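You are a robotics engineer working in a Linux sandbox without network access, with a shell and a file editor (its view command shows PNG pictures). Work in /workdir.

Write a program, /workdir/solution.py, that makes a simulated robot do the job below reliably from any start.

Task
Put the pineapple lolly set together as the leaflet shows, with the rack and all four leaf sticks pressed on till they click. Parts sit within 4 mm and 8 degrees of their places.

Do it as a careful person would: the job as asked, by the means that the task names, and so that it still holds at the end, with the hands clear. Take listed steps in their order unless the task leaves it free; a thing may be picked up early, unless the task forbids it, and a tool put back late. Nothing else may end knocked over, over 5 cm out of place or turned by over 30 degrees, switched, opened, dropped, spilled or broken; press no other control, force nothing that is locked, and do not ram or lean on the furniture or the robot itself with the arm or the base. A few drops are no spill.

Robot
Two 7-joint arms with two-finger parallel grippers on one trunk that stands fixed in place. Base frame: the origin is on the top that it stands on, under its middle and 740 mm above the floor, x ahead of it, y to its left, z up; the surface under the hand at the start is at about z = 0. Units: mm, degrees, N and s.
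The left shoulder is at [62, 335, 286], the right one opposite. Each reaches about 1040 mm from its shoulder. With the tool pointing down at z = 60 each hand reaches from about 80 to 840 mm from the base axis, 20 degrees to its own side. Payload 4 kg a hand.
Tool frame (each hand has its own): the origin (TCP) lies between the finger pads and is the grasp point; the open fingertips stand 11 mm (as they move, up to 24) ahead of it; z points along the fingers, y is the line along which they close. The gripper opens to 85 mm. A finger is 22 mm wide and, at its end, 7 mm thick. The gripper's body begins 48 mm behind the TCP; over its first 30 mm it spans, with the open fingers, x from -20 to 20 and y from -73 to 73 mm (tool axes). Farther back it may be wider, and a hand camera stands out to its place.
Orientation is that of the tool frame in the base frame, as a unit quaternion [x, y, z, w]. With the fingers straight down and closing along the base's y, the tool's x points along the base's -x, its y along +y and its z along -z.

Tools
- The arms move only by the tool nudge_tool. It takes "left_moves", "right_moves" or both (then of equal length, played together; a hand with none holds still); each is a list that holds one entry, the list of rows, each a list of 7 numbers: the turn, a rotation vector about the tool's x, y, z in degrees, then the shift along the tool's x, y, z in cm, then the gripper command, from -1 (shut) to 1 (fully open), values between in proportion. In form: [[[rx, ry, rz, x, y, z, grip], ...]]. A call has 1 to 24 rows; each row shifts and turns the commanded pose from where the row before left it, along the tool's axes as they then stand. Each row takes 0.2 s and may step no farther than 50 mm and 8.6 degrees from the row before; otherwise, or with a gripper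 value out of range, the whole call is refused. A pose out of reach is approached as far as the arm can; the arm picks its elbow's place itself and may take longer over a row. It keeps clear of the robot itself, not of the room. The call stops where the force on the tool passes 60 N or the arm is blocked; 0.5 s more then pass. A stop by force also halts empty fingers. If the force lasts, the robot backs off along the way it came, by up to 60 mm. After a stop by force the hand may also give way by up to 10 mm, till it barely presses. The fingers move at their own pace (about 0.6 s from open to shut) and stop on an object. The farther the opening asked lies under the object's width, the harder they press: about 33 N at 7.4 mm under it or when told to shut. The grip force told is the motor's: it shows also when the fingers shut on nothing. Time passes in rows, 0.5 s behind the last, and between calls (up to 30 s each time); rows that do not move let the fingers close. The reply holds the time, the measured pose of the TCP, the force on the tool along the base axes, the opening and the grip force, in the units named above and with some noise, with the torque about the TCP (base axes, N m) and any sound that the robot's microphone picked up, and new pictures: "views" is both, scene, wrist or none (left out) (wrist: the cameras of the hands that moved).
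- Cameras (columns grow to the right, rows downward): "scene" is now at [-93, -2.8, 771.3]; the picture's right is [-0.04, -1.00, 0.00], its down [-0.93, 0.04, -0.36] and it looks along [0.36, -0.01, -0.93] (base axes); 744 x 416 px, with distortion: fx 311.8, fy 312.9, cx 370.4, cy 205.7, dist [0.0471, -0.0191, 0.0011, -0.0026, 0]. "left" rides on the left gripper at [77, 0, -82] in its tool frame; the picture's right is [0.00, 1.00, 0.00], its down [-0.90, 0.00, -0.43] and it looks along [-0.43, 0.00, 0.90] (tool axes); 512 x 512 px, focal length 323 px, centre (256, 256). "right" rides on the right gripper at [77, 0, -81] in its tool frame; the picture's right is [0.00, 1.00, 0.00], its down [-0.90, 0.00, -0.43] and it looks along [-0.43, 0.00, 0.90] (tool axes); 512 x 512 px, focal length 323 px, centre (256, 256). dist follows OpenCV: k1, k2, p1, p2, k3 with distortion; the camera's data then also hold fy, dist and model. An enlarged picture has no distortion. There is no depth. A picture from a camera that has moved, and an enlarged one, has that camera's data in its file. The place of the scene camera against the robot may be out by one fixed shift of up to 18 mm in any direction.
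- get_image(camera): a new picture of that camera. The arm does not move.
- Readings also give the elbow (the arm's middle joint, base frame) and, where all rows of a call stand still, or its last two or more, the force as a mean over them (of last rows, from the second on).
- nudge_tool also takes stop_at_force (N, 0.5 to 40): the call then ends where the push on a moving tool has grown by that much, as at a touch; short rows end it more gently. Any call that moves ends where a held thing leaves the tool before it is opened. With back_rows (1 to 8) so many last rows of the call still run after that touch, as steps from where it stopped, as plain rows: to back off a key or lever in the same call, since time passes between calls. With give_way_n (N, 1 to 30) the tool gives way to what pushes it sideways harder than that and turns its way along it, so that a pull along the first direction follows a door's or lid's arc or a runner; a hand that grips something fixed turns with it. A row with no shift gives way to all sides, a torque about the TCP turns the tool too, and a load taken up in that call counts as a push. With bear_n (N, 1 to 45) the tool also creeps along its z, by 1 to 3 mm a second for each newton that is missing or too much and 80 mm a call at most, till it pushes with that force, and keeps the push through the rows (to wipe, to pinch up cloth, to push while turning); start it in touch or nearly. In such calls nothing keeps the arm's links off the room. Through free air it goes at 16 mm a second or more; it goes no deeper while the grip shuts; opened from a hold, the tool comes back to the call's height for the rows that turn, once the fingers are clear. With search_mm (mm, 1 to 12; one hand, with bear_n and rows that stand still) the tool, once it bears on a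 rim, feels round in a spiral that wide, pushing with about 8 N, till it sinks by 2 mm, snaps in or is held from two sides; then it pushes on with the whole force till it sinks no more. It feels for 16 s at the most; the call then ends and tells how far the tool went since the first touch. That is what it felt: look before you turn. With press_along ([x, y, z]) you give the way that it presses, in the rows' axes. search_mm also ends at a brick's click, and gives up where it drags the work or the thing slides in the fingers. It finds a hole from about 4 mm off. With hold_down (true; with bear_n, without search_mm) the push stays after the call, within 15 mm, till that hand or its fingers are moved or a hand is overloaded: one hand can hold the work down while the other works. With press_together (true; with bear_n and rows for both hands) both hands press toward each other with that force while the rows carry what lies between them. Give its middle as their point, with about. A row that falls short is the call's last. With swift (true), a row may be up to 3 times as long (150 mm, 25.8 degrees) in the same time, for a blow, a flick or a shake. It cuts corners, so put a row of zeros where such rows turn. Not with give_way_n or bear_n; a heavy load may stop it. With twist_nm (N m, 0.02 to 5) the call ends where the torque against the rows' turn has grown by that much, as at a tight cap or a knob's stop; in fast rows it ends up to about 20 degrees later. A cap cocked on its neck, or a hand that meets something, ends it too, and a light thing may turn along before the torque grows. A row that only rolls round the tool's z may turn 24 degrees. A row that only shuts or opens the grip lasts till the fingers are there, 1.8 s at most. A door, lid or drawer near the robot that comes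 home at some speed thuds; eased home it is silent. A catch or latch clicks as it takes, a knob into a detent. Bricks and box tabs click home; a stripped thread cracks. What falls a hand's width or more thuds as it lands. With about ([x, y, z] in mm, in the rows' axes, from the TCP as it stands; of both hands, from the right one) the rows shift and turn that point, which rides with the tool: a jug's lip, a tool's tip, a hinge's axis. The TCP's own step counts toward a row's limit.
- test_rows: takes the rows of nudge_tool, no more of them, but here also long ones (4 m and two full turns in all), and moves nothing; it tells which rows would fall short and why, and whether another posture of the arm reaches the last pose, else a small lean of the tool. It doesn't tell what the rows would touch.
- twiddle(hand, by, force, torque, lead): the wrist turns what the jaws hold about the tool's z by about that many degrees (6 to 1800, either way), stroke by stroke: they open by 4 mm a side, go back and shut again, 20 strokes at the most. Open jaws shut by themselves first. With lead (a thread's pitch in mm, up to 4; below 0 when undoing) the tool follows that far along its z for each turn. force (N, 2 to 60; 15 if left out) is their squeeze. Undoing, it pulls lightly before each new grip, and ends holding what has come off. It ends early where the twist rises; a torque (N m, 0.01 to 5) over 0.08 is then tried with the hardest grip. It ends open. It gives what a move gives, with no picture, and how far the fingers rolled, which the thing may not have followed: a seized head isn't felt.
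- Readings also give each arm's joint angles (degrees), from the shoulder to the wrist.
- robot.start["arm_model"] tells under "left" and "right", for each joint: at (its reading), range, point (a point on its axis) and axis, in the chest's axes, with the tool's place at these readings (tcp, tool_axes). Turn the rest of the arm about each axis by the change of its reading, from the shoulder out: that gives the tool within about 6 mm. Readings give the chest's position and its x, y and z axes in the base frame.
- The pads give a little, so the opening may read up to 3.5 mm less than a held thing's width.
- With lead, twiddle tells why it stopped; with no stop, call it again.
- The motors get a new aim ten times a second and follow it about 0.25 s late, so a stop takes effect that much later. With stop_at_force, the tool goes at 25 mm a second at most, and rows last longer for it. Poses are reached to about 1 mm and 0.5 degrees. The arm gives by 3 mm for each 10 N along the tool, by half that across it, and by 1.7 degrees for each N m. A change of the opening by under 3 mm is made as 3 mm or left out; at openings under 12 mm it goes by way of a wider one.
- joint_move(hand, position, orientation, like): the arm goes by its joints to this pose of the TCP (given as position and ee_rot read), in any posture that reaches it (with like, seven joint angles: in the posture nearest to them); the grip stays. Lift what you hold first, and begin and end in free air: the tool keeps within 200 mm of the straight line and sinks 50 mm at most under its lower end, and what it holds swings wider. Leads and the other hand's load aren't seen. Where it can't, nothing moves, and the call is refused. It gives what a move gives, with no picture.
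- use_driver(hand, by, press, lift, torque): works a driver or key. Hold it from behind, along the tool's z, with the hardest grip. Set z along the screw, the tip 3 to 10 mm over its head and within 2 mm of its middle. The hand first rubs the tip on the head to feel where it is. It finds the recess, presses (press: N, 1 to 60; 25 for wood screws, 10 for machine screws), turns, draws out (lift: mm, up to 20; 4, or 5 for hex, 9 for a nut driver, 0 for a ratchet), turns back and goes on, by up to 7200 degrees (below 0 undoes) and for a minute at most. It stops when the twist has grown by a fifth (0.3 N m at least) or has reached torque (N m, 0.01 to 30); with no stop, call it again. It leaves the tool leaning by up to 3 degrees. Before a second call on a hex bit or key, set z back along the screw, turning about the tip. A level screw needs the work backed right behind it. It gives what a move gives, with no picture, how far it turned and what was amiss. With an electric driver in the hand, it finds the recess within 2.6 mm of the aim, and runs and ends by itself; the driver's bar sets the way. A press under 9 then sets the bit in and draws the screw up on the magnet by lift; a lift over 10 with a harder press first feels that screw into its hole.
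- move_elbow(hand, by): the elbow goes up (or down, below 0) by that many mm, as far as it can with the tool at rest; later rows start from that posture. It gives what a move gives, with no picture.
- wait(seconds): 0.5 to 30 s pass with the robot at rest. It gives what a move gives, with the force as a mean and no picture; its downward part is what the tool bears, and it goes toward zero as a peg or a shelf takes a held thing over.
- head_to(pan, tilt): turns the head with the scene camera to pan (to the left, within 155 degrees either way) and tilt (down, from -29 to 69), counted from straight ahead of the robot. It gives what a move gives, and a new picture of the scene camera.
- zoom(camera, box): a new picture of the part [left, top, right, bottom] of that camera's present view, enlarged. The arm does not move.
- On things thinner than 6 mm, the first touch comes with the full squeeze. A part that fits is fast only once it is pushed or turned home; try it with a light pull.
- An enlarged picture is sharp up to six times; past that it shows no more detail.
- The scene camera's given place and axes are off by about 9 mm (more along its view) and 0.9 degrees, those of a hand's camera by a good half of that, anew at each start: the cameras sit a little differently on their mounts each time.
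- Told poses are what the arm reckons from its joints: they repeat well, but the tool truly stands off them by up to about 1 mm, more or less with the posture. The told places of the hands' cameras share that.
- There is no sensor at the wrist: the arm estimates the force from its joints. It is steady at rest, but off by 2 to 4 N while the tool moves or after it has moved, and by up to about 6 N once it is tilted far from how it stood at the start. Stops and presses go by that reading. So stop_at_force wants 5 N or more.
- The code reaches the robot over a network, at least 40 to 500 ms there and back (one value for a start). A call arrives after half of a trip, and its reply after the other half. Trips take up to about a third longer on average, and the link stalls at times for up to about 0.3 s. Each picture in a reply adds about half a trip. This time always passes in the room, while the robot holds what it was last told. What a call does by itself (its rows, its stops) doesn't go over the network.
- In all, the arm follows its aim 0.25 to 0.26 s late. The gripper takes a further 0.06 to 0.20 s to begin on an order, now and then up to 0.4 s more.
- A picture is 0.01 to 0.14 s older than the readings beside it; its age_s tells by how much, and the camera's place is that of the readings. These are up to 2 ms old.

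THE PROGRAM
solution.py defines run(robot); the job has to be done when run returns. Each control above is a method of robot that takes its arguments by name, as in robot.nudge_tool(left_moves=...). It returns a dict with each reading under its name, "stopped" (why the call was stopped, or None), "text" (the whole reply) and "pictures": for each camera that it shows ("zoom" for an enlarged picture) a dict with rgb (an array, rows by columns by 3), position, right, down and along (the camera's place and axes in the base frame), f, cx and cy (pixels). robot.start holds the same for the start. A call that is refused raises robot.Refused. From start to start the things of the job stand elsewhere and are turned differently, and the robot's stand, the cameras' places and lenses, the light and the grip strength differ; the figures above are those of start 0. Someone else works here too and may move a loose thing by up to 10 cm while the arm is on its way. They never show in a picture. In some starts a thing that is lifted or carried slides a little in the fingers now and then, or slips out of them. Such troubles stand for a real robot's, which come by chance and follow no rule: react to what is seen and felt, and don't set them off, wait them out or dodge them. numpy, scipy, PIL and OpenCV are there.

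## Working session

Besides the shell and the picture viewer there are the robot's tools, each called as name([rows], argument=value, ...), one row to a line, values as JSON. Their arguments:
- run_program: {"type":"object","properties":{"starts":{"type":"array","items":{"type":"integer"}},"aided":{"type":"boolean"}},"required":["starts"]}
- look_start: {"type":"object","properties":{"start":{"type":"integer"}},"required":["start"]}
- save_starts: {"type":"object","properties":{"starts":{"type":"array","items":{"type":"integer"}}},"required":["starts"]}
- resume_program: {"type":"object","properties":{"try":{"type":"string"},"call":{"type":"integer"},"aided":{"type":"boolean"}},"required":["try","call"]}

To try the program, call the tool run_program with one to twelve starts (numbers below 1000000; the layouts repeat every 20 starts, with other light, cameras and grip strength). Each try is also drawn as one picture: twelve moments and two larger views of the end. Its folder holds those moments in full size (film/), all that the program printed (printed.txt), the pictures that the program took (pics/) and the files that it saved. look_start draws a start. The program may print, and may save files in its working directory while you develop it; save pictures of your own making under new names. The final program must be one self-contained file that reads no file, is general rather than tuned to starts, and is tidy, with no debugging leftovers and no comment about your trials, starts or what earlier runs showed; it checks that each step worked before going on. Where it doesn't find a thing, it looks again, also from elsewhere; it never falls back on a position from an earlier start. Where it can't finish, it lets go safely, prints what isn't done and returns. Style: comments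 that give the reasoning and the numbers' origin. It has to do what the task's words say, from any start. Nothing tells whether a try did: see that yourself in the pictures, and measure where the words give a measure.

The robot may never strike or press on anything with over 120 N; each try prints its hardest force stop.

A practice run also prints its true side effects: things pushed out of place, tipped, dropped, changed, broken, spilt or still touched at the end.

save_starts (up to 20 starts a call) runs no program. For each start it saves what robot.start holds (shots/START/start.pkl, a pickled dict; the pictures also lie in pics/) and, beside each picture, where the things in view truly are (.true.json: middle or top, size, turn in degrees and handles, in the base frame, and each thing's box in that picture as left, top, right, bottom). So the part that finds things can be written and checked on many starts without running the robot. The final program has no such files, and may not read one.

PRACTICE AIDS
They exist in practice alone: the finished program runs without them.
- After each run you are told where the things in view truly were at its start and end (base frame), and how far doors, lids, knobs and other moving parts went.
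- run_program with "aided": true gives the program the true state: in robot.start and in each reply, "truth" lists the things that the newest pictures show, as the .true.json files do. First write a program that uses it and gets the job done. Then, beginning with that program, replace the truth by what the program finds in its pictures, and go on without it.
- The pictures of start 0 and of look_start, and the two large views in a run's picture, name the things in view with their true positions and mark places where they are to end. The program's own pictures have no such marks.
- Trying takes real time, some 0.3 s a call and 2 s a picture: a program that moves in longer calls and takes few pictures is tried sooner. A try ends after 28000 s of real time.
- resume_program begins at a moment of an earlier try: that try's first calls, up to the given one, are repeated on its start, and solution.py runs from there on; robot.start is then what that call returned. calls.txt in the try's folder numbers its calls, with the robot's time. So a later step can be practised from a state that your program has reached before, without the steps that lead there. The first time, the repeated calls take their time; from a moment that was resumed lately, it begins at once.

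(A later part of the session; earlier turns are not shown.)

run_program(starts=[660248,1114,1016,1135,1093,12], aided=true)

```text
start 660248: the program ran to its end; ended at 380 s after 213 calls; force stops 0; side effects: none; picture: runs/047_start660248/film.png
truly, at the start (base frame, mm): lolly stand middle [305.0, -10.0, 35.0], turned -79.0 degrees; lolly mould middle [182.0, 252.0, 40.0], turned -90.0 degrees; lolly mould middle [181.0, 162.0, 40.0], turned -90.0 degrees; lolly mould middle [178.0, -216.0, 40.0], turned -93.0 degrees; lolly mould middle [174.0, -306.0, 40.0], turned -93.0 degrees; lolly rack middle [314.0, 207.0, 16.0], turned -75.0 degrees; leaf stick middle [359.0, -211.0, 56.0], turned -93.0 degrees; leaf stick middle [353.0, -330.0, 56.0], turned -93.0 degrees; leaf stick middle [281.0, -207.0, 56.0], turned -93.0 degrees; leaf stick middle [275.0, -326.0, 56.0], turned -93.0 degrees; leaflet middle [531.0, -65.0, 133.0], turned -90.0 degrees; baking tray middle [266.0, -266.0, 29.0], turned -93.0 degrees; baking tray middle [272.0, 207.0, 6.0], turned -90.0 degrees
truly, at the end (base frame, mm): lolly stand middle [304.0, -9.0, 35.0], turned -78.0 degrees; lolly mould middle [330.0, 28.0, 45.0], turned -75.0 degrees; lolly mould middle [266.0, 17.0, 45.0], turned -92.0 degrees; lolly mould middle [343.0, -36.0, 45.0], turned -120.0 degrees; lolly mould middle [279.0, -47.0, 45.0], turned 36.0 degrees; lolly rack middle [304.0, -9.0, 56.0], turned -78.0 degrees; leaf stick middle [266.0, 17.0, 73.0], turned -56.0 degrees; leaf stick middle [279.0, -47.0, 73.0], turned -26.0 degrees; leaf stick middle [330.0, 28.0, 73.0], turned -39.0 degrees; leaf stick middle [343.0, -36.0, 73.0], turned -3.0 degrees; baking tray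 middle [266.0, -266.0, 29.0], turned -93.0 degrees; baking tray middle [272.0, 207.0, 6.0], turned -90.0 degrees; leaflet middle [531.0, -65.0, 133.0], turned -90.0 degrees
#212 done True [stick stick stick stick]
real 202 s cpu 6

start 1114: the program ran to its end; ended at 691 s after 397 calls; force stops 0; side effects: none; picture: runs/047_start1114/film.png
truly, at the start (base frame, mm): lolly stand middle [203.0, 37.0, 35.0], turned 12.0 degrees; lolly mould middle [175.0, 296.0, 40.0], turned -88.0 degrees; lolly mould middle [178.0, 206.0, 40.0], turned -88.0 degrees; lolly mould middle [183.0, -140.0, 40.0], turned -90.0 degrees; lolly mould middle [183.0, -230.0, 40.0], turned -90.0 degrees; lolly rack middle [309.0, 254.0, 16.0], turned -73.0 degrees; leaf stick middle [363.0, -125.0, 56.0], turned -90.0 degrees; leaf stick middle [363.0, -245.0, 56.0], turned -90.0 degrees; leaf stick middle [285.0, -125.0, 56.0], turned -90.0 degrees; leaf stick middle [285.0, -245.0, 56.0], turned -90.0 degrees; leaflet middle [538.0, 28.0, 133.0], turned -92.0 degrees; baking tray middle [267.0, 253.0, 6.0], turned -88.0 degrees; baking tray middle [273.0, -185.0, 29.0], turned -90.0 degrees
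truly, at the end (base frame, mm): lolly stand middle [203.0, 37.0, 35.0], turned 12.0 degrees; lolly mould middle [228.0, 76.0, 45.0], turned -105.0 degrees; lolly mould middle [163.0, 62.0, 45.0], turned -140.0 degrees; lolly mould middle [242.0, 11.0, 45.0], turned -101.0 degrees; lolly mould middle [177.0, -3.0, 45.0], turned -45.0 degrees; lolly rack middle [203.0, 37.0, 56.0], turned -78.0 degrees; leaf stick middle [163.0, 62.0, 73.0], turned -101.0 degrees; leaf stick middle [177.0, -3.0, 73.0], turned -22.0 degrees; leaf stick middle [228.0, 76.0, 73.0], turned -61.0 degrees; leaf stick middle [242.0, 11.0, 73.0], turned -20.0 degrees; baking tray middle [272.0, -188.0, 29.0], turned -90.0 degrees; baking tray middle [267.0, 253.0, 6.0], turned -88.0 degrees; leaflet middle [538.0, 28.0, 133.0], turned -92.0 degrees
#67 done TESTDROP mould 0 [175. 295. 130.]
#70 trouble the mould has left the fingers
#92 trouble the left arm refused a move: it found no way there; nothing moved
#113 trouble the left arm refused a move: it found no way there; nothing moved
#144 trouble the left arm refused a move: it found no way there; nothing moved
#191 trouble the mould is no longer where it was seen
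#268 done TESTDROP stick 0 [ 285. -126.  152.]
#271 trouble the stick has left the fingers
#313 done TESTDROP stick 0 [ 362. -127.  196.]
#316 trouble the stick has left the fingers
#396 done True [stick stick stick stick]
real 349 s cpu 11

start 1016: the program ran to its end; ended at 364 s after 229 calls; force stops 0; side effects: none; picture: runs/047_start1016/film.png
truly, at the start (base frame, mm): lolly stand middle [267.0, -18.0, 35.0], turned -93.0 degrees; lolly mould middle [175.0, 239.0, 40.0], turned -90.0 degrees; lolly mould middle [175.0, 149.0, 40.0], turned -90.0 degrees; lolly mould middle [183.0, -190.0, 40.0], turned -90.0 degrees; lolly mould middle [183.0, -280.0, 40.0], turned -90.0 degrees; lolly rack middle [307.0, 194.0, 16.0], turned -75.0 degrees; leaf stick middle [363.0, -175.0, 56.0], turned -90.0 degrees; leaf stick middle [363.0, -295.0, 56.0], turned -90.0 degrees; leaf stick middle [285.0, -175.0, 56.0], turned -90.0 degrees; leaf stick middle [285.0, -295.0, 56.0], turned -90.0 degrees; leaflet middle [528.0, -27.0, 133.0], turned -90.0 degrees; baking tray middle [273.0, -235.0, 29.0], turned -90.0 degrees; baking tray middle [265.0, 194.0, 6.0], turned -90.0 degrees
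truly, at the end (base frame, mm): lolly stand middle [266.0, -19.0, 35.0], turned -93.0 degrees; lolly mould middle [236.0, 15.0, 45.0], turned -112.0 degrees; lolly mould middle [300.0, 12.0, 45.0], turned -71.0 degrees; lolly mould middle [232.0, -50.0, 45.0], turned -71.0 degrees; lolly mould middle [297.0, -52.0, 45.0], turned -94.0 degrees; lolly rack middle [266.0, -19.0, 56.0], turned -93.0 degrees; leaf stick middle [300.0, 12.0, 73.0], turned -63.0 degrees; leaf stick middle [297.0, -52.0, 73.0], turned -47.0 degrees; leaf stick middle [236.0, 15.0, 73.0], turned -57.0 degrees; leaf stick middle [232.0, -50.0, 73.0], turned 0.0 degrees; baking tray middle [273.0, -235.0, 29.0], turned -90.0 degrees; baking tray middle [265.0, 194.0, 6.0], turned -90.0 degrees; leaflet middle [528.0, -27.0, 133.0], turned -90.0 degrees
#32 done TESTDROP rack 0 [305. 195.  52.]
#35 trouble the rack has left the fingers
#228 done True [stick stick stick stick]
real 194 s cpu 6

start 1135: the program ran to its end; ended at 911 s after 492 calls; force stops 0; side effects: none; picture: runs/047_start1135/film.png
truly, at the start (base frame, mm): lolly stand middle [282.0, -21.0, 35.0], turned -71.0 degrees; lolly mould middle [183.0, 250.0, 40.0], turned -90.0 degrees; lolly mould middle [183.0, 160.0, 40.0], turned -90.0 degrees; lolly mould middle [179.0, -206.0, 40.0], turned -88.0 degrees; lolly mould middle [181.0, -296.0, 40.0], turned -88.0 degrees; lolly rack middle [315.0, 205.0, 16.0], turned -75.0 degrees; leaf stick middle [358.0, -186.0, 56.0], turned -88.0 degrees; leaf stick middle [362.0, -306.0, 56.0], turned -88.0 degrees; leaf stick middle [280.0, -188.0, 56.0], turned -88.0 degrees; leaf stick middle [284.0, -308.0, 56.0], turned -88.0 degrees; leaflet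 middle [534.0, -5.0, 133.0], turned -90.0 degrees; baking tray middle [273.0, 205.0, 6.0], turned -90.0 degrees; baking tray middle [270.0, -249.0, 29.0], turned -88.0 degrees
truly, at the end (base frame, mm): lolly stand middle [282.0, -20.0, 35.0], turned -71.0 degrees; lolly mould middle [302.0, 21.0, 45.0], turned -64.0 degrees; lolly mould middle [241.0, 1.0, 45.0], turned -97.0 degrees; lolly mould middle [323.0, -42.0, 45.0], turned -88.0 degrees; lolly mould middle [261.0, -61.0, 45.0], turned 130.0 degrees; lolly rack middle [282.0, -20.0, 56.0], turned -72.0 degrees; leaf stick middle [302.0, 21.0, 73.0], turned -60.0 degrees; leaf stick middle [323.0, -42.0, 73.0], turned -46.0 degrees; leaf stick middle [241.0, 1.0, 73.0], turned -26.0 degrees; leaf stick middle [255.0, -202.0, 29.0], turned 119.0 degrees; baking tray middle [270.0, -249.0, 29.0], turned -88.0 degrees; baking tray middle [273.0, 205.0, 6.0], turned -90.0 degrees
#118 done TESTDROP mould 0 [ 182. -296.  158.]
#121 trouble the mould has left the fingers
#204 done TESTDROP stick 1 [245. -11. 228.]
#208 trouble the stick has left the fingers
#276 done TESTDROP stick 1 [ 267. -114.  229.]
#280 trouble the stick has left the fingers
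#306 trouble no hand can take the stick at [ 251. -211.]
#332 trouble no hand can take the stick at [ 252. -211.]
#358 trouble no hand can take the stick at [ 251. -211.]
#384 trouble no hand can take the stick at [ 251. -211.]
#410 trouble no hand can take the stick at [ 251. -211.]
#436 trouble no hand can take the stick at [ 251. -211.]
#462 trouble no hand can take the stick at [ 251. -211.]
#489 trouble no hand can take the stick at [ 252. -211.]
#491 done True [stick stick mould stick]
Not done: 0 rack, 0 moulds and 1 sticks are not in place (no hand can take the stick at [ 252. -211.]).
real 430 s cpu 19

start 1093: the program ran to its end; ended at 575 s after 332 calls; force stops 0; side effects: none; picture: runs/047_start1093/film.png
truly, at the start (base frame, mm): lolly stand middle [301.0, -42.0, 35.0], turned -102.0 degrees; lolly mould middle [181.0, 238.0, 40.0], turned -89.0 degrees; lolly mould middle [182.0, 148.0, 40.0], turned -89.0 degrees; lolly mould middle [177.0, -217.0, 40.0], turned -91.0 degrees; lolly mould middle [175.0, -307.0, 40.0], turned -91.0 degrees; lolly rack middle [314.0, 194.0, 16.0], turned -74.0 degrees; leaf stick middle [357.0, -205.0, 56.0], turned -91.0 degrees; leaf stick middle [355.0, -325.0, 56.0], turned -91.0 degrees; leaf stick middle [279.0, -204.0, 56.0], turned -91.0 degrees; leaf stick middle [277.0, -323.0, 56.0], turned -91.0 degrees; leaflet middle [523.0, -15.0, 133.0], turned -90.0 degrees; baking tray middle [266.0, -263.0, 29.0], turned -91.0 degrees
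truly, at the end (base frame, mm): lolly stand middle [301.0, -42.0, 35.0], turned -102.0 degrees; lolly mould middle [276.0, -3.0, 45.0], turned -109.0 degrees; lolly mould middle [340.0, -16.0, 45.0], turned -84.0 degrees; lolly mould middle [262.0, -67.0, 45.0], turned -74.0 degrees; lolly mould middle [326.0, -81.0, 45.0], turned -106.0 degrees; lolly rack middle [301.0, -42.0, 56.0], turned -102.0 degrees; leaf stick middle [340.0, -16.0, 73.0], turned -75.0 degrees; leaf stick middle [326.0, -81.0, 73.0], turned -29.0 degrees; leaf stick middle [276.0, -3.0, 73.0], turned -34.0 degrees; leaf stick middle [262.0, -67.0, 73.0], turned 5.0 degrees; baking tray middle [266.0, -264.0, 29.0], turned -91.0 degrees; baking tray middle [272.0, 194.0, 6.0], turned -89.0 degrees
#100 done TESTDROP mould 0 [ 177. -217.  185.]
#103 trouble the mould has left the fingers
#183 done TESTDROP stick 0 [ 358. -205.  131.]
#186 trouble the stick has left the fingers
#240 trouble the stick did not click
#283 done TESTDROP stick 0 [ 356. -326.  134.]
#286 trouble the stick has left the fingers
#331 done True [stick stick stick stick]
real 303 s cpu 8

start 12: the program ran to its end; ended at 408 s after 210 calls; force stops 0; side effects: none; picture: runs/047_start12/film.png
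truly, at the start (base frame, mm): lolly stand middle [282.0, -18.0, 35.0], turned 111.0 degrees; lolly mould middle [183.0, 250.0, 40.0], turned -90.0 degrees; lolly mould middle [183.0, 160.0, 40.0], turned -90.0 degrees; lolly mould middle [183.0, -190.0, 40.0], turned -90.0 degrees; lolly mould middle [183.0, -280.0, 40.0], turned -90.0 degrees; lolly rack middle [315.0, 205.0, 16.0], turned -75.0 degrees; leaf stick middle [363.0, -175.0, 56.0], turned -90.0 degrees; leaf stick middle [363.0, -295.0, 56.0], turned -90.0 degrees; leaf stick middle [285.0, -175.0, 56.0], turned -90.0 degrees; leaf stick middle [285.0, -295.0, 56.0], turned -90.0 degrees; leaflet middle [533.0, 65.0, 133.0], turned -87.0 degrees; baking tray middle [273.0, -235.0, 29.0], turned -90.0 degrees; baking tray middle [273.0, 205.0, 6.0], turned -90.0 degrees
truly, at the end (base frame, mm): lolly stand middle [281.0, -18.0, 35.0], turned 112.0 degrees; lolly mould middle [300.0, 23.0, 45.0], turned -63.0 degrees; lolly mould middle [238.0, 0.0, 45.0], turned -96.0 degrees; lolly mould middle [323.0, -36.0, 45.0], turned -92.0 degrees; lolly mould middle [262.0, -59.0, 45.0], turned -74.0 degrees; lolly rack middle [281.0, -18.0, 56.0], turned -69.0 degrees; leaf stick middle [300.0, 23.0, 73.0], turned -62.0 degrees; leaf stick middle [323.0, -36.0, 73.0], turned -47.0 degrees; leaf stick middle [238.0, 0.0, 73.0], turned -48.0 degrees; leaf stick middle [262.0, -59.0, 73.0], turned -1.0 degrees; baking tray middle [274.0, -234.0, 29.0], turned -90.0 degrees; baking tray middle [273.0, 205.0, 6.0], turned -90.0 degrees; leaflet middle [533.0, 65.0, 133.0], turned -87.0 degrees
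#209 done True [stick stick stick stick]
real 207 s cpu 6
```

```bash
cd /workdir && ls src tmp runs | tail -80 && wc -l src/*.py && cat build.py
```

```text
043_start693125
043_start77704
043_start840586
043_start904469
044_start310200
045_start139971
045_start310200
045_start365008
045_start452342
045_start904469
045_start913405
046_start700012
046_start700113
046_start700214
046_start700315
046_start700416
046_start700517
046_start700618
046_start700719
046_start700800
046_start700901
046_start701002
046_start701103
047_start1016
047_start1093
047_start1114
047_start1135
047_start12
047_start660248

src:
a_head.py
b_vision.py
c_arm.py
d_job.py
x_drop.py
z_dev.py

tmp:
cal9.npy
cast.pkl
cfg.py
cfg2.py
cfg3.py
held.pkl
hov.jpg
leaf.jpg
leaf.py
m.jpg
m.png
m2.jpg
m3.jpg
m4.jpg
mc0.txt
mc1.txt
model9.py
p3.py
probe.py
probe2.py
prof.py
s0.png
s1.png
s2.png
sheet0.jpg
sheet1.jpg
solution_before_tidy.py
solution_final_1.py
solution_final_2.py
solution_final_3.py
src_019
src_before_tidy
stemw.py
top0.png
top13.png
top16.png
top3.png
top5.png
top8.png
wb.jpg
z.png
  150 src/a_head.py
  473 src/b_vision.py
  244 src/c_arm.py
  743 src/d_job.py
   24 src/x_drop.py
   52 src/z_dev.py
 1686 total
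import sys,re
src=''.join(open(f'/workdir/src/{f}.py').read() for f in ('a_head','b_vision','c_arm','d_job'))
if 'final' in sys.argv:
    src=re.sub(r'^ *note(_reply)?\(.*\n','',src,flags=re.M)
else:
    src+=open('/workdir/src/z_dev.py').read()
    for f in sys.argv[1:]: src+=open(f).read()
compile(src,'s','exec'); open('/workdir/solution.py','w').write(src)
```

```bash
cd /workdir && cat src/a_head.py src/c_arm.py
```

```text
"""Put the pineapple lolly set together: rack onto the stand, four moulds into the rack, a leaf stick onto each.

The head camera finds the parts roughly. A wrist camera then measures each part by fitting its known outline to the
edges in a picture: where it stands, how it sits in the fingers, and where its seat is. Held part and seat are
measured with the same camera, so that most of that camera's error cancels. Presses go by force and are confirmed by
the click. Units are mm, degrees and N; a pose is a 4 x 4 matrix in the base frame unless it says otherwise.
"""
import itertools
from functools import partial

import cv2
import numpy as np
from scipy.ndimage import gaussian_filter1d
from scipy.optimize import least_squares, minimize
from scipy.spatial import cKDTree
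from scipy.spatial.transform import Rotation

# The set, as measured in close wrist pictures. A part's origin lies on its axis: in the top face of the stand's foot,
# in the top face of the rack's disc, in the mould's rim, and level with the upper edge of the stick's cap.
STAND_RADIUS, FOOT_TOP, SHOULDER_TOP, PEG_TOP = 76.0, 9.0, 44.0, 70.0
PEG_HALF, PEG_TOP_HALF, PEG_CHAMFER = 5.0, 3.0, 2.0
RACK_RADIUS, RACK_THICK, HUB_RADIUS, HUB_HEIGHT = 74.9, 5.0, 13.0, 19.0
HOLE_OFFSET, HOLE_RADIUS = 46.0, 21.9  # the four holes lie on the diagonals of the hub's square
RIM_RADIUS, BORE_RADIUS, MOULD_LENGTH = 20.9, 18.0, 72.0
CAP_RADIUS, CAP_THICK, CAP_DOME = 23.0, 2.5, 2.5
CROWN_RADIUS, CROWN_HEIGHT, STEM_LENGTH = 15.0, 38.0, 57.5
HOLDER_RADIUS, HOLDER_TOP, TRAY_FLOOR = 9.0, 58.0, 4.0
# The convex turned bodies that they are made of, as (height, radius).
MOULD_BODY = np.array([(0, RIM_RADIUS), (-30, 21.3), (-42, 21.3), (-52, 20.4), (-62, 18.2), (-MOULD_LENGTH, 15.0)])
CAP_BODY = np.array([(CAP_DOME, 15.0), (0, CAP_RADIUS), (-CAP_THICK, CAP_RADIUS), (-8, 16.0)])
STEM_BODY = np.array([(-8, 3.7), (-52, 3.7), (-STEM_LENGTH, 2.0)])
CROWN_BODY = np.array([(CAP_DOME, 10.0), (20, 13.0), (32, 12.0), (CROWN_HEIGHT, 4.0)])
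DISC_BODY = np.array([(0, RACK_RADIUS), (-RACK_THICK, RACK_RADIUS)])
HUB_BODY = np.array([(HUB_HEIGHT, HUB_RADIUS), (0, HUB_RADIUS)])
BODIES = {'rack': (DISC_BODY, HUB_BODY), 'mould': (MOULD_BODY,), 'stick': (CAP_BODY, STEM_BODY, CROWN_BODY)}

# Height of each origin while the part waits on its tray, and once it is in its place.
WAITING = {'stand': FOOT_TOP, 'rack': TRAY_FLOOR + RACK_THICK, 'mould': TRAY_FLOOR + MOULD_LENGTH, 'stick': 65.5}
SEATED = {'rack': SHOULDER_TOP + RACK_THICK, 'mould': FOOT_TOP + MOULD_LENGTH,
          'stick': FOOT_TOP + MOULD_LENGTH + CAP_THICK}
# How far each part reaches above and below its origin, and what the jaws read when they have it (hub, rim, crown).
ABOVE = {'rack': HUB_HEIGHT, 'mould': 0.0, 'stick': CROWN_HEIGHT}
BELOW = {'rack': RACK_THICK, 'mould': MOULD_LENGTH, 'stick': STEM_LENGTH}
HALF_WAY = {'rack': 0.0, 'mould': -34.0, 'stick': 3.0}  # the middle of what shows of it
GRIP_WIDTH = {'rack': 26.0, 'mould': 41.0, 'stick': 24.5}

LEAFLET_HALF, LEAFLET_DEPTH, LEAFLET_TOP = 210.0, 190.0, 265.0  # it leans away from the robot, against the wall
# The middles of the large patches of colour in its lower row of drawings, from the middle of its foot.
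DRAWINGS = (('stick', 48, 145, 67), ('stick', 47, 62, 65), ('stick', 51, -49, 71), ('mould', 36, -48, 50),
            ('rack', 31, -48, 43), ('rack', 37, -152, 52), ('stick', 37, -152, 52))
TABLE_MIDDLE = np.array([290.0, 50.0, 30.0])  # of the part of the table between the robot and the leaflet
RIGHT_WALL = -500.0  # the nearest that the wall on the right stands: 165 outside the shoulder
# The tallest thing, a seated crown, ends at 124. A shelf at about 740 hangs over the wrist, which rides 310 above
# the TCP and is 45 thick, so the hands travel between these two.
TALLEST, TRAVEL_HEIGHT, PARK_HEIGHT = 125.0, 200.0, 260.0
WRIST_TO_TCP = 310.0
CAMERA, CAMERA_PITCH = np.array([77.0, 0.0, -82.0]), 25.5  # in the tool frame, and how far it looks toward the fingers

X, Y, Z = np.eye(3)


class Trouble(Exception):
    """A step did not work; the job takes stock and tries it again."""


# ---------------------------------------------------------------- geometry

def turn(axis, degrees):
    return Rotation.from_rotvec(np.asarray(axis) * degrees, degrees=True).as_matrix()


def turn_of(matrix):
    return Rotation.from_matrix(matrix).as_rotvec(degrees=True)


def frame(origin=(0, 0, 0), axes=np.eye(3)):
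    pose = np.eye(4)
    pose[:3, :3], pose[:3, 3] = axes, origin
    return pose


def upright(place, height, yaw=0.0):
    return frame([place[0], place[1], height], turn(Z, yaw))


def shifted(pose, by):
    return frame(pose[:3, 3] + by, pose[:3, :3])


def stepped(pose, step):
    """The pose after a shift and a turn (six numbers) along its own axes."""
    return pose @ frame(step[:3], turn(np.asarray(step[3:]), 1.0))


def carry(pose, points):
    return np.asarray(points) @ pose[:3, :3].T + pose[:3, 3]


def inverse(pose):
    return np.linalg.inv(pose)


def unit(vectors):
    return vectors / np.maximum(np.linalg.norm(vectors, axis=-1, keepdims=True), 1e-9)


def wrapped(degrees, period=360.0):
    return (degrees + period / 2) % period - period / 2


def bearing(vector):
    return np.degrees(np.arctan2(vector[1], vector[0]))


def yaw_of(pose):
    """Taken from the y axis, which stays level when the tool leans."""
    return wrapped(bearing(pose[:2, 1]) - 90)


def tilt_of(pose):
    return np.degrees(np.arccos(np.clip(pose[2, 2], -1, 1)))


def framed(origin, axis, across):
    """The frame whose z is `axis`, with its y as near to `across` as may be."""
    x = unit(np.cross(across, axis))
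    return frame(origin, np.column_stack([x, np.cross(axis, x), axis]))


def spun(pose, yaw):
    """A nearly upright pose, turned about its own z to that yaw."""
    return framed(pose[:3, 3], pose[:3, 2], turn(Z, yaw) @ Y)


def apart(a, b):
    """Distance and angle between two poses."""
    return np.linalg.norm(a[:3, 3] - b[:3, 3]), np.linalg.norm(turn_of(a[:3, :3].T @ b[:3, :3]))


def spokes(count):
    angles = np.linspace(0, 2 * np.pi, count, endpoint=False)
    return np.column_stack([np.cos(angles), np.sin(angles), np.zeros(count)])


def pointing_down(yaw=0.0, lean=0.0):
    """Tool axes with the camera on the side opposite `yaw`; a lean moves the wrist toward `yaw`."""
    return turn(Z, yaw) @ turn(Y, lean) @ np.diag([-1.0, 1.0, -1.0])


HOLES = HOLE_OFFSET * spokes(8)[1::2]


# ---------------------------------------------------------------- the arms

def fingertip(opening):
    """How far the tips stand ahead of the TCP: 11 when open and 24 when shut, on an arc."""
    return 24 - 13 * (opening / 85) ** 2.4


def hand_pieces(opening):
    """Points throughout each of the fingers, their links, the gripper, the wrist and the camera (tool frame)."""
    half, pieces = opening / 2, []
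    for box in [(-11, 11, half, half + 8, -20, fingertip(opening)), (-11, 11, half + 5, half + 14, -20, 0),
                (-18, 18, half + 3, half + 30, -48, -22), (-20, 20, 0, max(half + 31, 63), -78, -48),
                (-42, 42, 0, 42, -330, -80), (50, 95, 0, 47, -110, -72)]:
        axes = [np.linspace(low, high, int(np.ceil((high - low) / 14)) + 1) for low, high in np.reshape(box, (3, 2))]
        points = np.stack(np.meshgrid(*axes), -1).reshape(-1, 3)
        pieces += [points, points * [1, -1, 1]]
    return pieces


def hand_shape(opening):
    return np.vstack(hand_pieces(opening))


class Chain:
    """One arm's kinematics. The two arms mirror each other, and read alike in mirrored postures."""

    def __init__(self, start, side):
        model, chest = start['arm_model'][side], frame(start['chest position'], np.array(start['chest axes']).T)
        self.sign = 1 if side == 'left' else -1
        self.at, self.limits = np.array(model['at']), np.array(model['range'])
        self.points, self.axes = carry(chest, model['point']), unit(np.array(model['axis']) @ chest[:3, :3].T)
        self.tool = chest @ frame(model['tcp'], Rotation.from_matrix(np.array(model['tool_axes']).T).as_matrix())
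        self.shoulder = self.points[1]

    def forward(self, joints):
        """The tool's pose, and how it changes with each joint (turns weighed as over a lever of 200 mm)."""
        turns = Rotation.from_rotvec(self.axes * (joints - self.at)[:, None], degrees=True).as_matrix()
        moved, points, axes = np.eye(4), [], []
        for matrix, point, axis in zip(turns, self.points, self.axes):
            points.append(carry(moved, point))
            axes.append(moved[:3, :3] @ axis)
            moved = moved @ frame(point - matrix @ point, matrix)
        pose, axes = moved @ self.tool, np.array(axes)
        return pose, np.radians(np.vstack([np.cross(axes, pose[:3, 3] - points).T, 200 * axes.T]))

    def heading(self, point):
        return bearing(np.asarray(point[:2]) - self.shoulder[:2])

    def solve(self, pose, swivel):
        """The joints for a pose with the elbow up and the third joint at `swivel` (below 0: elbow outward)."""
        heading = self.heading(pose[:3, 3] - WRIST_TO_TCP * pose[:3, 2])
        roll = 180 - self.sign * (yaw_of(pose) - heading) % 360
        joints = np.array([-self.sign * heading, 25, swivel, 110, 0, 50, roll])
        free = [0, 1, 3, 4, 5, 6]
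        for _ in range(25):
            reached, slopes = self.forward(joints)
            error = np.append(pose[:3, 3] - reached[:3, 3], 200 * np.radians(turn_of(pose[:3, :3] @ reached[:3, :3].T)))
            if np.linalg.norm(error) < 0.5:
                return wrapped(joints)
            slopes = slopes[:, free]
            change = np.linalg.solve(slopes.T @ slopes + 0.01 * np.eye(6), slopes.T @ error)
            joints[free] += change * min(1, 20 / abs(change).max())
        return None

    def posture(self, pose):
        """Joints for the pose with room to spare, the elbow as upright as may be (a wall is near); or None.

        The last joint ends just where the camera faces the shoulder, and swinging the elbow out eases it.
        """
        # With the elbow at its ends the wrist is 243 and 735 from the shoulder.
        if not 252 < np.linalg.norm(pose[:3, 3] - WRIST_TO_TCP * pose[:3, 2] - self.shoulder) < 700:
            return None
        spare = np.array([10, 10, 10, 2.5, 15, 8, 14])
        for swivel in (-5, -15, -25, -35):
            joints = self.solve(pose, swivel)
            if (joints is not None and joints[5] > 8
                    and (abs(joints - self.limits.mean(1)) < np.ptp(self.limits, axis=1) / 2 - spare).all()):
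                return joints
        return None

    def route(self, start, goal, depth=2):
        """Postures to pass through, so that the tool keeps near its straight line while the joints run evenly."""
        middle = (start + goal) / 2
        wanted = (self.forward(start)[0][:3, 3] + self.forward(goal)[0][:3, 3]) / 2
        off = wanted - self.forward(middle)[0][:3, 3]
        if depth == 0 or (abs(off[2]) < 22 and np.linalg.norm(off) < 60):
            return [goal]
        for _ in range(4):
            reached, slopes = self.forward(middle)
            middle = middle + np.linalg.pinv(slopes[:5]) @ np.append(wanted - reached[:3, 3], [0, 0])
            middle = middle.clip(self.limits[:, 0] + 3, self.limits[:, 1] - 3)
        return self.route(start, middle, depth - 1) + self.route(middle, goal, depth - 1)


class Hand:
    """One arm with its gripper and camera."""

    def __init__(self, robot, side):
        self.robot, self.side = robot, side
        self.chain = Chain(robot.start, side)
        self.reply = robot.start
        self.aim = self.pose  # rows count from the commanded pose, which the measured one misses by half a millimetre
        self.opening = self.width
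        self.mount = self.cast = None
        self.parked = False
        # What it holds, that part's pose in the tool frame, the reading of the jaws on it, and where it came from.
        self.kind = self.held = self.held_width = self.source = None

    @property
    def pose(self):
        axes = Rotation.from_quat(self.reply[self.side + '_ee_rot']).as_matrix()
        return frame(self.reply[self.side + '_position'], axes)

    @property
    def width(self):
        return self.reply[self.side + '_width']

    @property
    def joints(self):
        return np.array(self.reply[self.side + '_joint angles'])

    def look(self):
        mount = np.zeros(6) if self.mount is None else self.mount
        fingers = [carry(self.pose, piece) for piece in hand_pieces(self.width)[:6]]
        picture = Picture(self.robot.get_image(camera=self.side)['pictures'][self.side], mount, fingers, self.cast)
        self.cast = picture.cast  # the first view is from high up and with an empty hand, and the cast stays
        return picture

    def closer(self, picture, at, span):
        """An enlarged picture of `span` mm around the point `at`."""
        half = int(np.clip(span / 2 / picture.pixel_size(at), 43, 250))  # 43: six times, past which nothing is gained
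        left, top = (int(value) for value in np.clip(picture.project(at) - half, 0, picture.size - 2 * half))
        reply = self.robot.zoom(camera=self.side, box=[left, top, left + 2 * half, top + 2 * half])
        return Picture(reply['pictures']['zoom'], self.mount, cast=self.cast)

    def play(self, rows, **options):
        grip = float(np.clip(self.opening / 42.5 - 1, -1, 1))
        moves = {self.side + '_moves': [[[*map(float, row), grip] for row in rows]]}
        self.parked = False
        try:
            self.reply = self.robot.nudge_tool(**moves, **options)
        except self.robot.Refused as refusal:
            raise Trouble(f'the {self.side} arm refused a move: {refusal}') from None
        note_reply(self)

    def heard_click(self):
        sounds = [line for line in self.reply['text'].splitlines() if line.startswith('heard')]
        return any('snap' in line or 'click' in line for line in sounds)

    def feel(self):
        """Bear down and feel round for the way in. Returns whether it clicked."""
        self.play([np.zeros(6)] * 2, bear_n=10, search_mm=4, press_along=(-Z @ self.pose[:3, :3]).tolist())
        self.aim = self.pose
        return self.heard_click()

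    def advance(self, goal, step=30.0, force=None):
        """Go straight toward a pose, by `step` mm a row. Returns why it stopped short (or None) and if it clicked."""
        clicked = False
        while True:
            start = self.aim
            way, spin = goal[:3, 3] - start[:3, 3], turn_of(start[:3, :3].T @ goal[:3, :3])
            count = max(1, int(np.ceil(max(np.linalg.norm(way) / step, np.linalg.norm(spin) / 8))))
            now = min(count, 24)
            rows = [[*spin / count, *(start[:3, :3] @ turn(spin, i / count)).T @ way / count / 10] for i in range(now)]
            self.play(rows, **({'stop_at_force': force} if force else {}))
            clicked |= self.heard_click()
            self.aim = frame(start[:3, 3] + way * now / count, start[:3, :3] @ turn(spin, now / count))
            if self.reply['stopped']:
                self.aim = self.pose
            if self.reply['stopped'] or now == count:
                return self.reply['stopped'], clicked

    def move(self, goal, step=30.0, within=3.0, force=None):
        """Go to a pose through free air, and make sure of being there."""
        for _ in range(3):
            stopped, _ = self.advance(goal, step, force)
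            if stopped:
                raise Trouble(f'the {self.side} arm was {stopped}')
            distance, angle = apart(self.pose, goal)
            if distance < within and angle < 2:
                return
            self.play([np.zeros(6)])  # the arm may still have been on its way
            self.aim = self.pose
        raise Trouble(f'the {self.side} arm fell short by {distance:.0f} mm')

    def rise(self, height=TRAVEL_HEIGHT, step=30.0):
        if self.pose[2, 3] < height - 3:
            self.move(shifted(self.aim, (height - self.aim[2, 3]) * Z), step, within=6)

    def swing(self, goal):
        """Go by the joints to a pose high above the table, which also puts the elbow where it was planned."""
        joints = self.chain.posture(goal)
        if joints is None:
            raise Trouble(f'the {self.side} arm has no posture for {goal[:3, 3].round()}')
        for like in self.chain.route(self.joints, joints):
            pose = goal if like is joints else self.chain.forward(like)[0]
            self.parked = False
            try:
                self.reply = self.robot.joint_move(hand=self.side, position=pose[:3, 3].tolist(), like=like.tolist(),
                                                   orientation=Rotation.from_matrix(pose[:3, :3]).as_quat().tolist())
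            except self.robot.Refused as refusal:
                raise Trouble(f'the {self.side} arm refused a move: {refusal}') from None
            note_reply(self)
            self.aim = self.pose if self.reply['stopped'] else pose
            if self.reply['stopped']:
                raise Trouble(f'the {self.side} arm was {self.reply["stopped"]}')

    def travel(self, goal):
        """Go straight to a pose above the table; or by the joints and a little higher, where one has far to turn."""
        joints = self.chain.posture(goal)
        if joints is not None and abs(joints - self.joints).max() > 120:
            self.rise(goal[2, 3] + 25)
            self.swing(shifted(goal, 25 * Z))
        self.move(goal)

    def grip(self, opening):
        self.opening = opening
        self.play([np.zeros(6)])

    def holds(self):
        return self.kind is not None and abs(self.width - self.held_width) < 5

    def holds_from_side(self):
        return abs(self.held[2, 2]) < 0.6  # more than 53 degrees between the tool's axis and the part's

    def check_hold(self):
        if not self.holds():
            raise Trouble(f'the {self.kind} has left the fingers')

    def close_on(self, kind, part, pose, width):
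        """Go gently to the pose and shut the jaws on a part that is `width` wide there."""
        stopped, _ = self.advance(pose, 5, force=7)
        if stopped and apart(self.pose, pose)[0] > 3.5:
            raise Trouble(f'the fingers met something on their way to the {kind}')
        self.grip(0)
        if abs(self.width - width) > 4.5:
            raise Trouble(f'the {kind} is not in the fingers (they read {self.width:.0f} mm)')
        self.kind, self.held, self.held_width, self.source = kind, inverse(self.pose) @ part, self.width, part[:2, 3]

    def let_go(self):
        self.kind = None
        self.grip(min(max(self.width, 20) + 13, 85))
```

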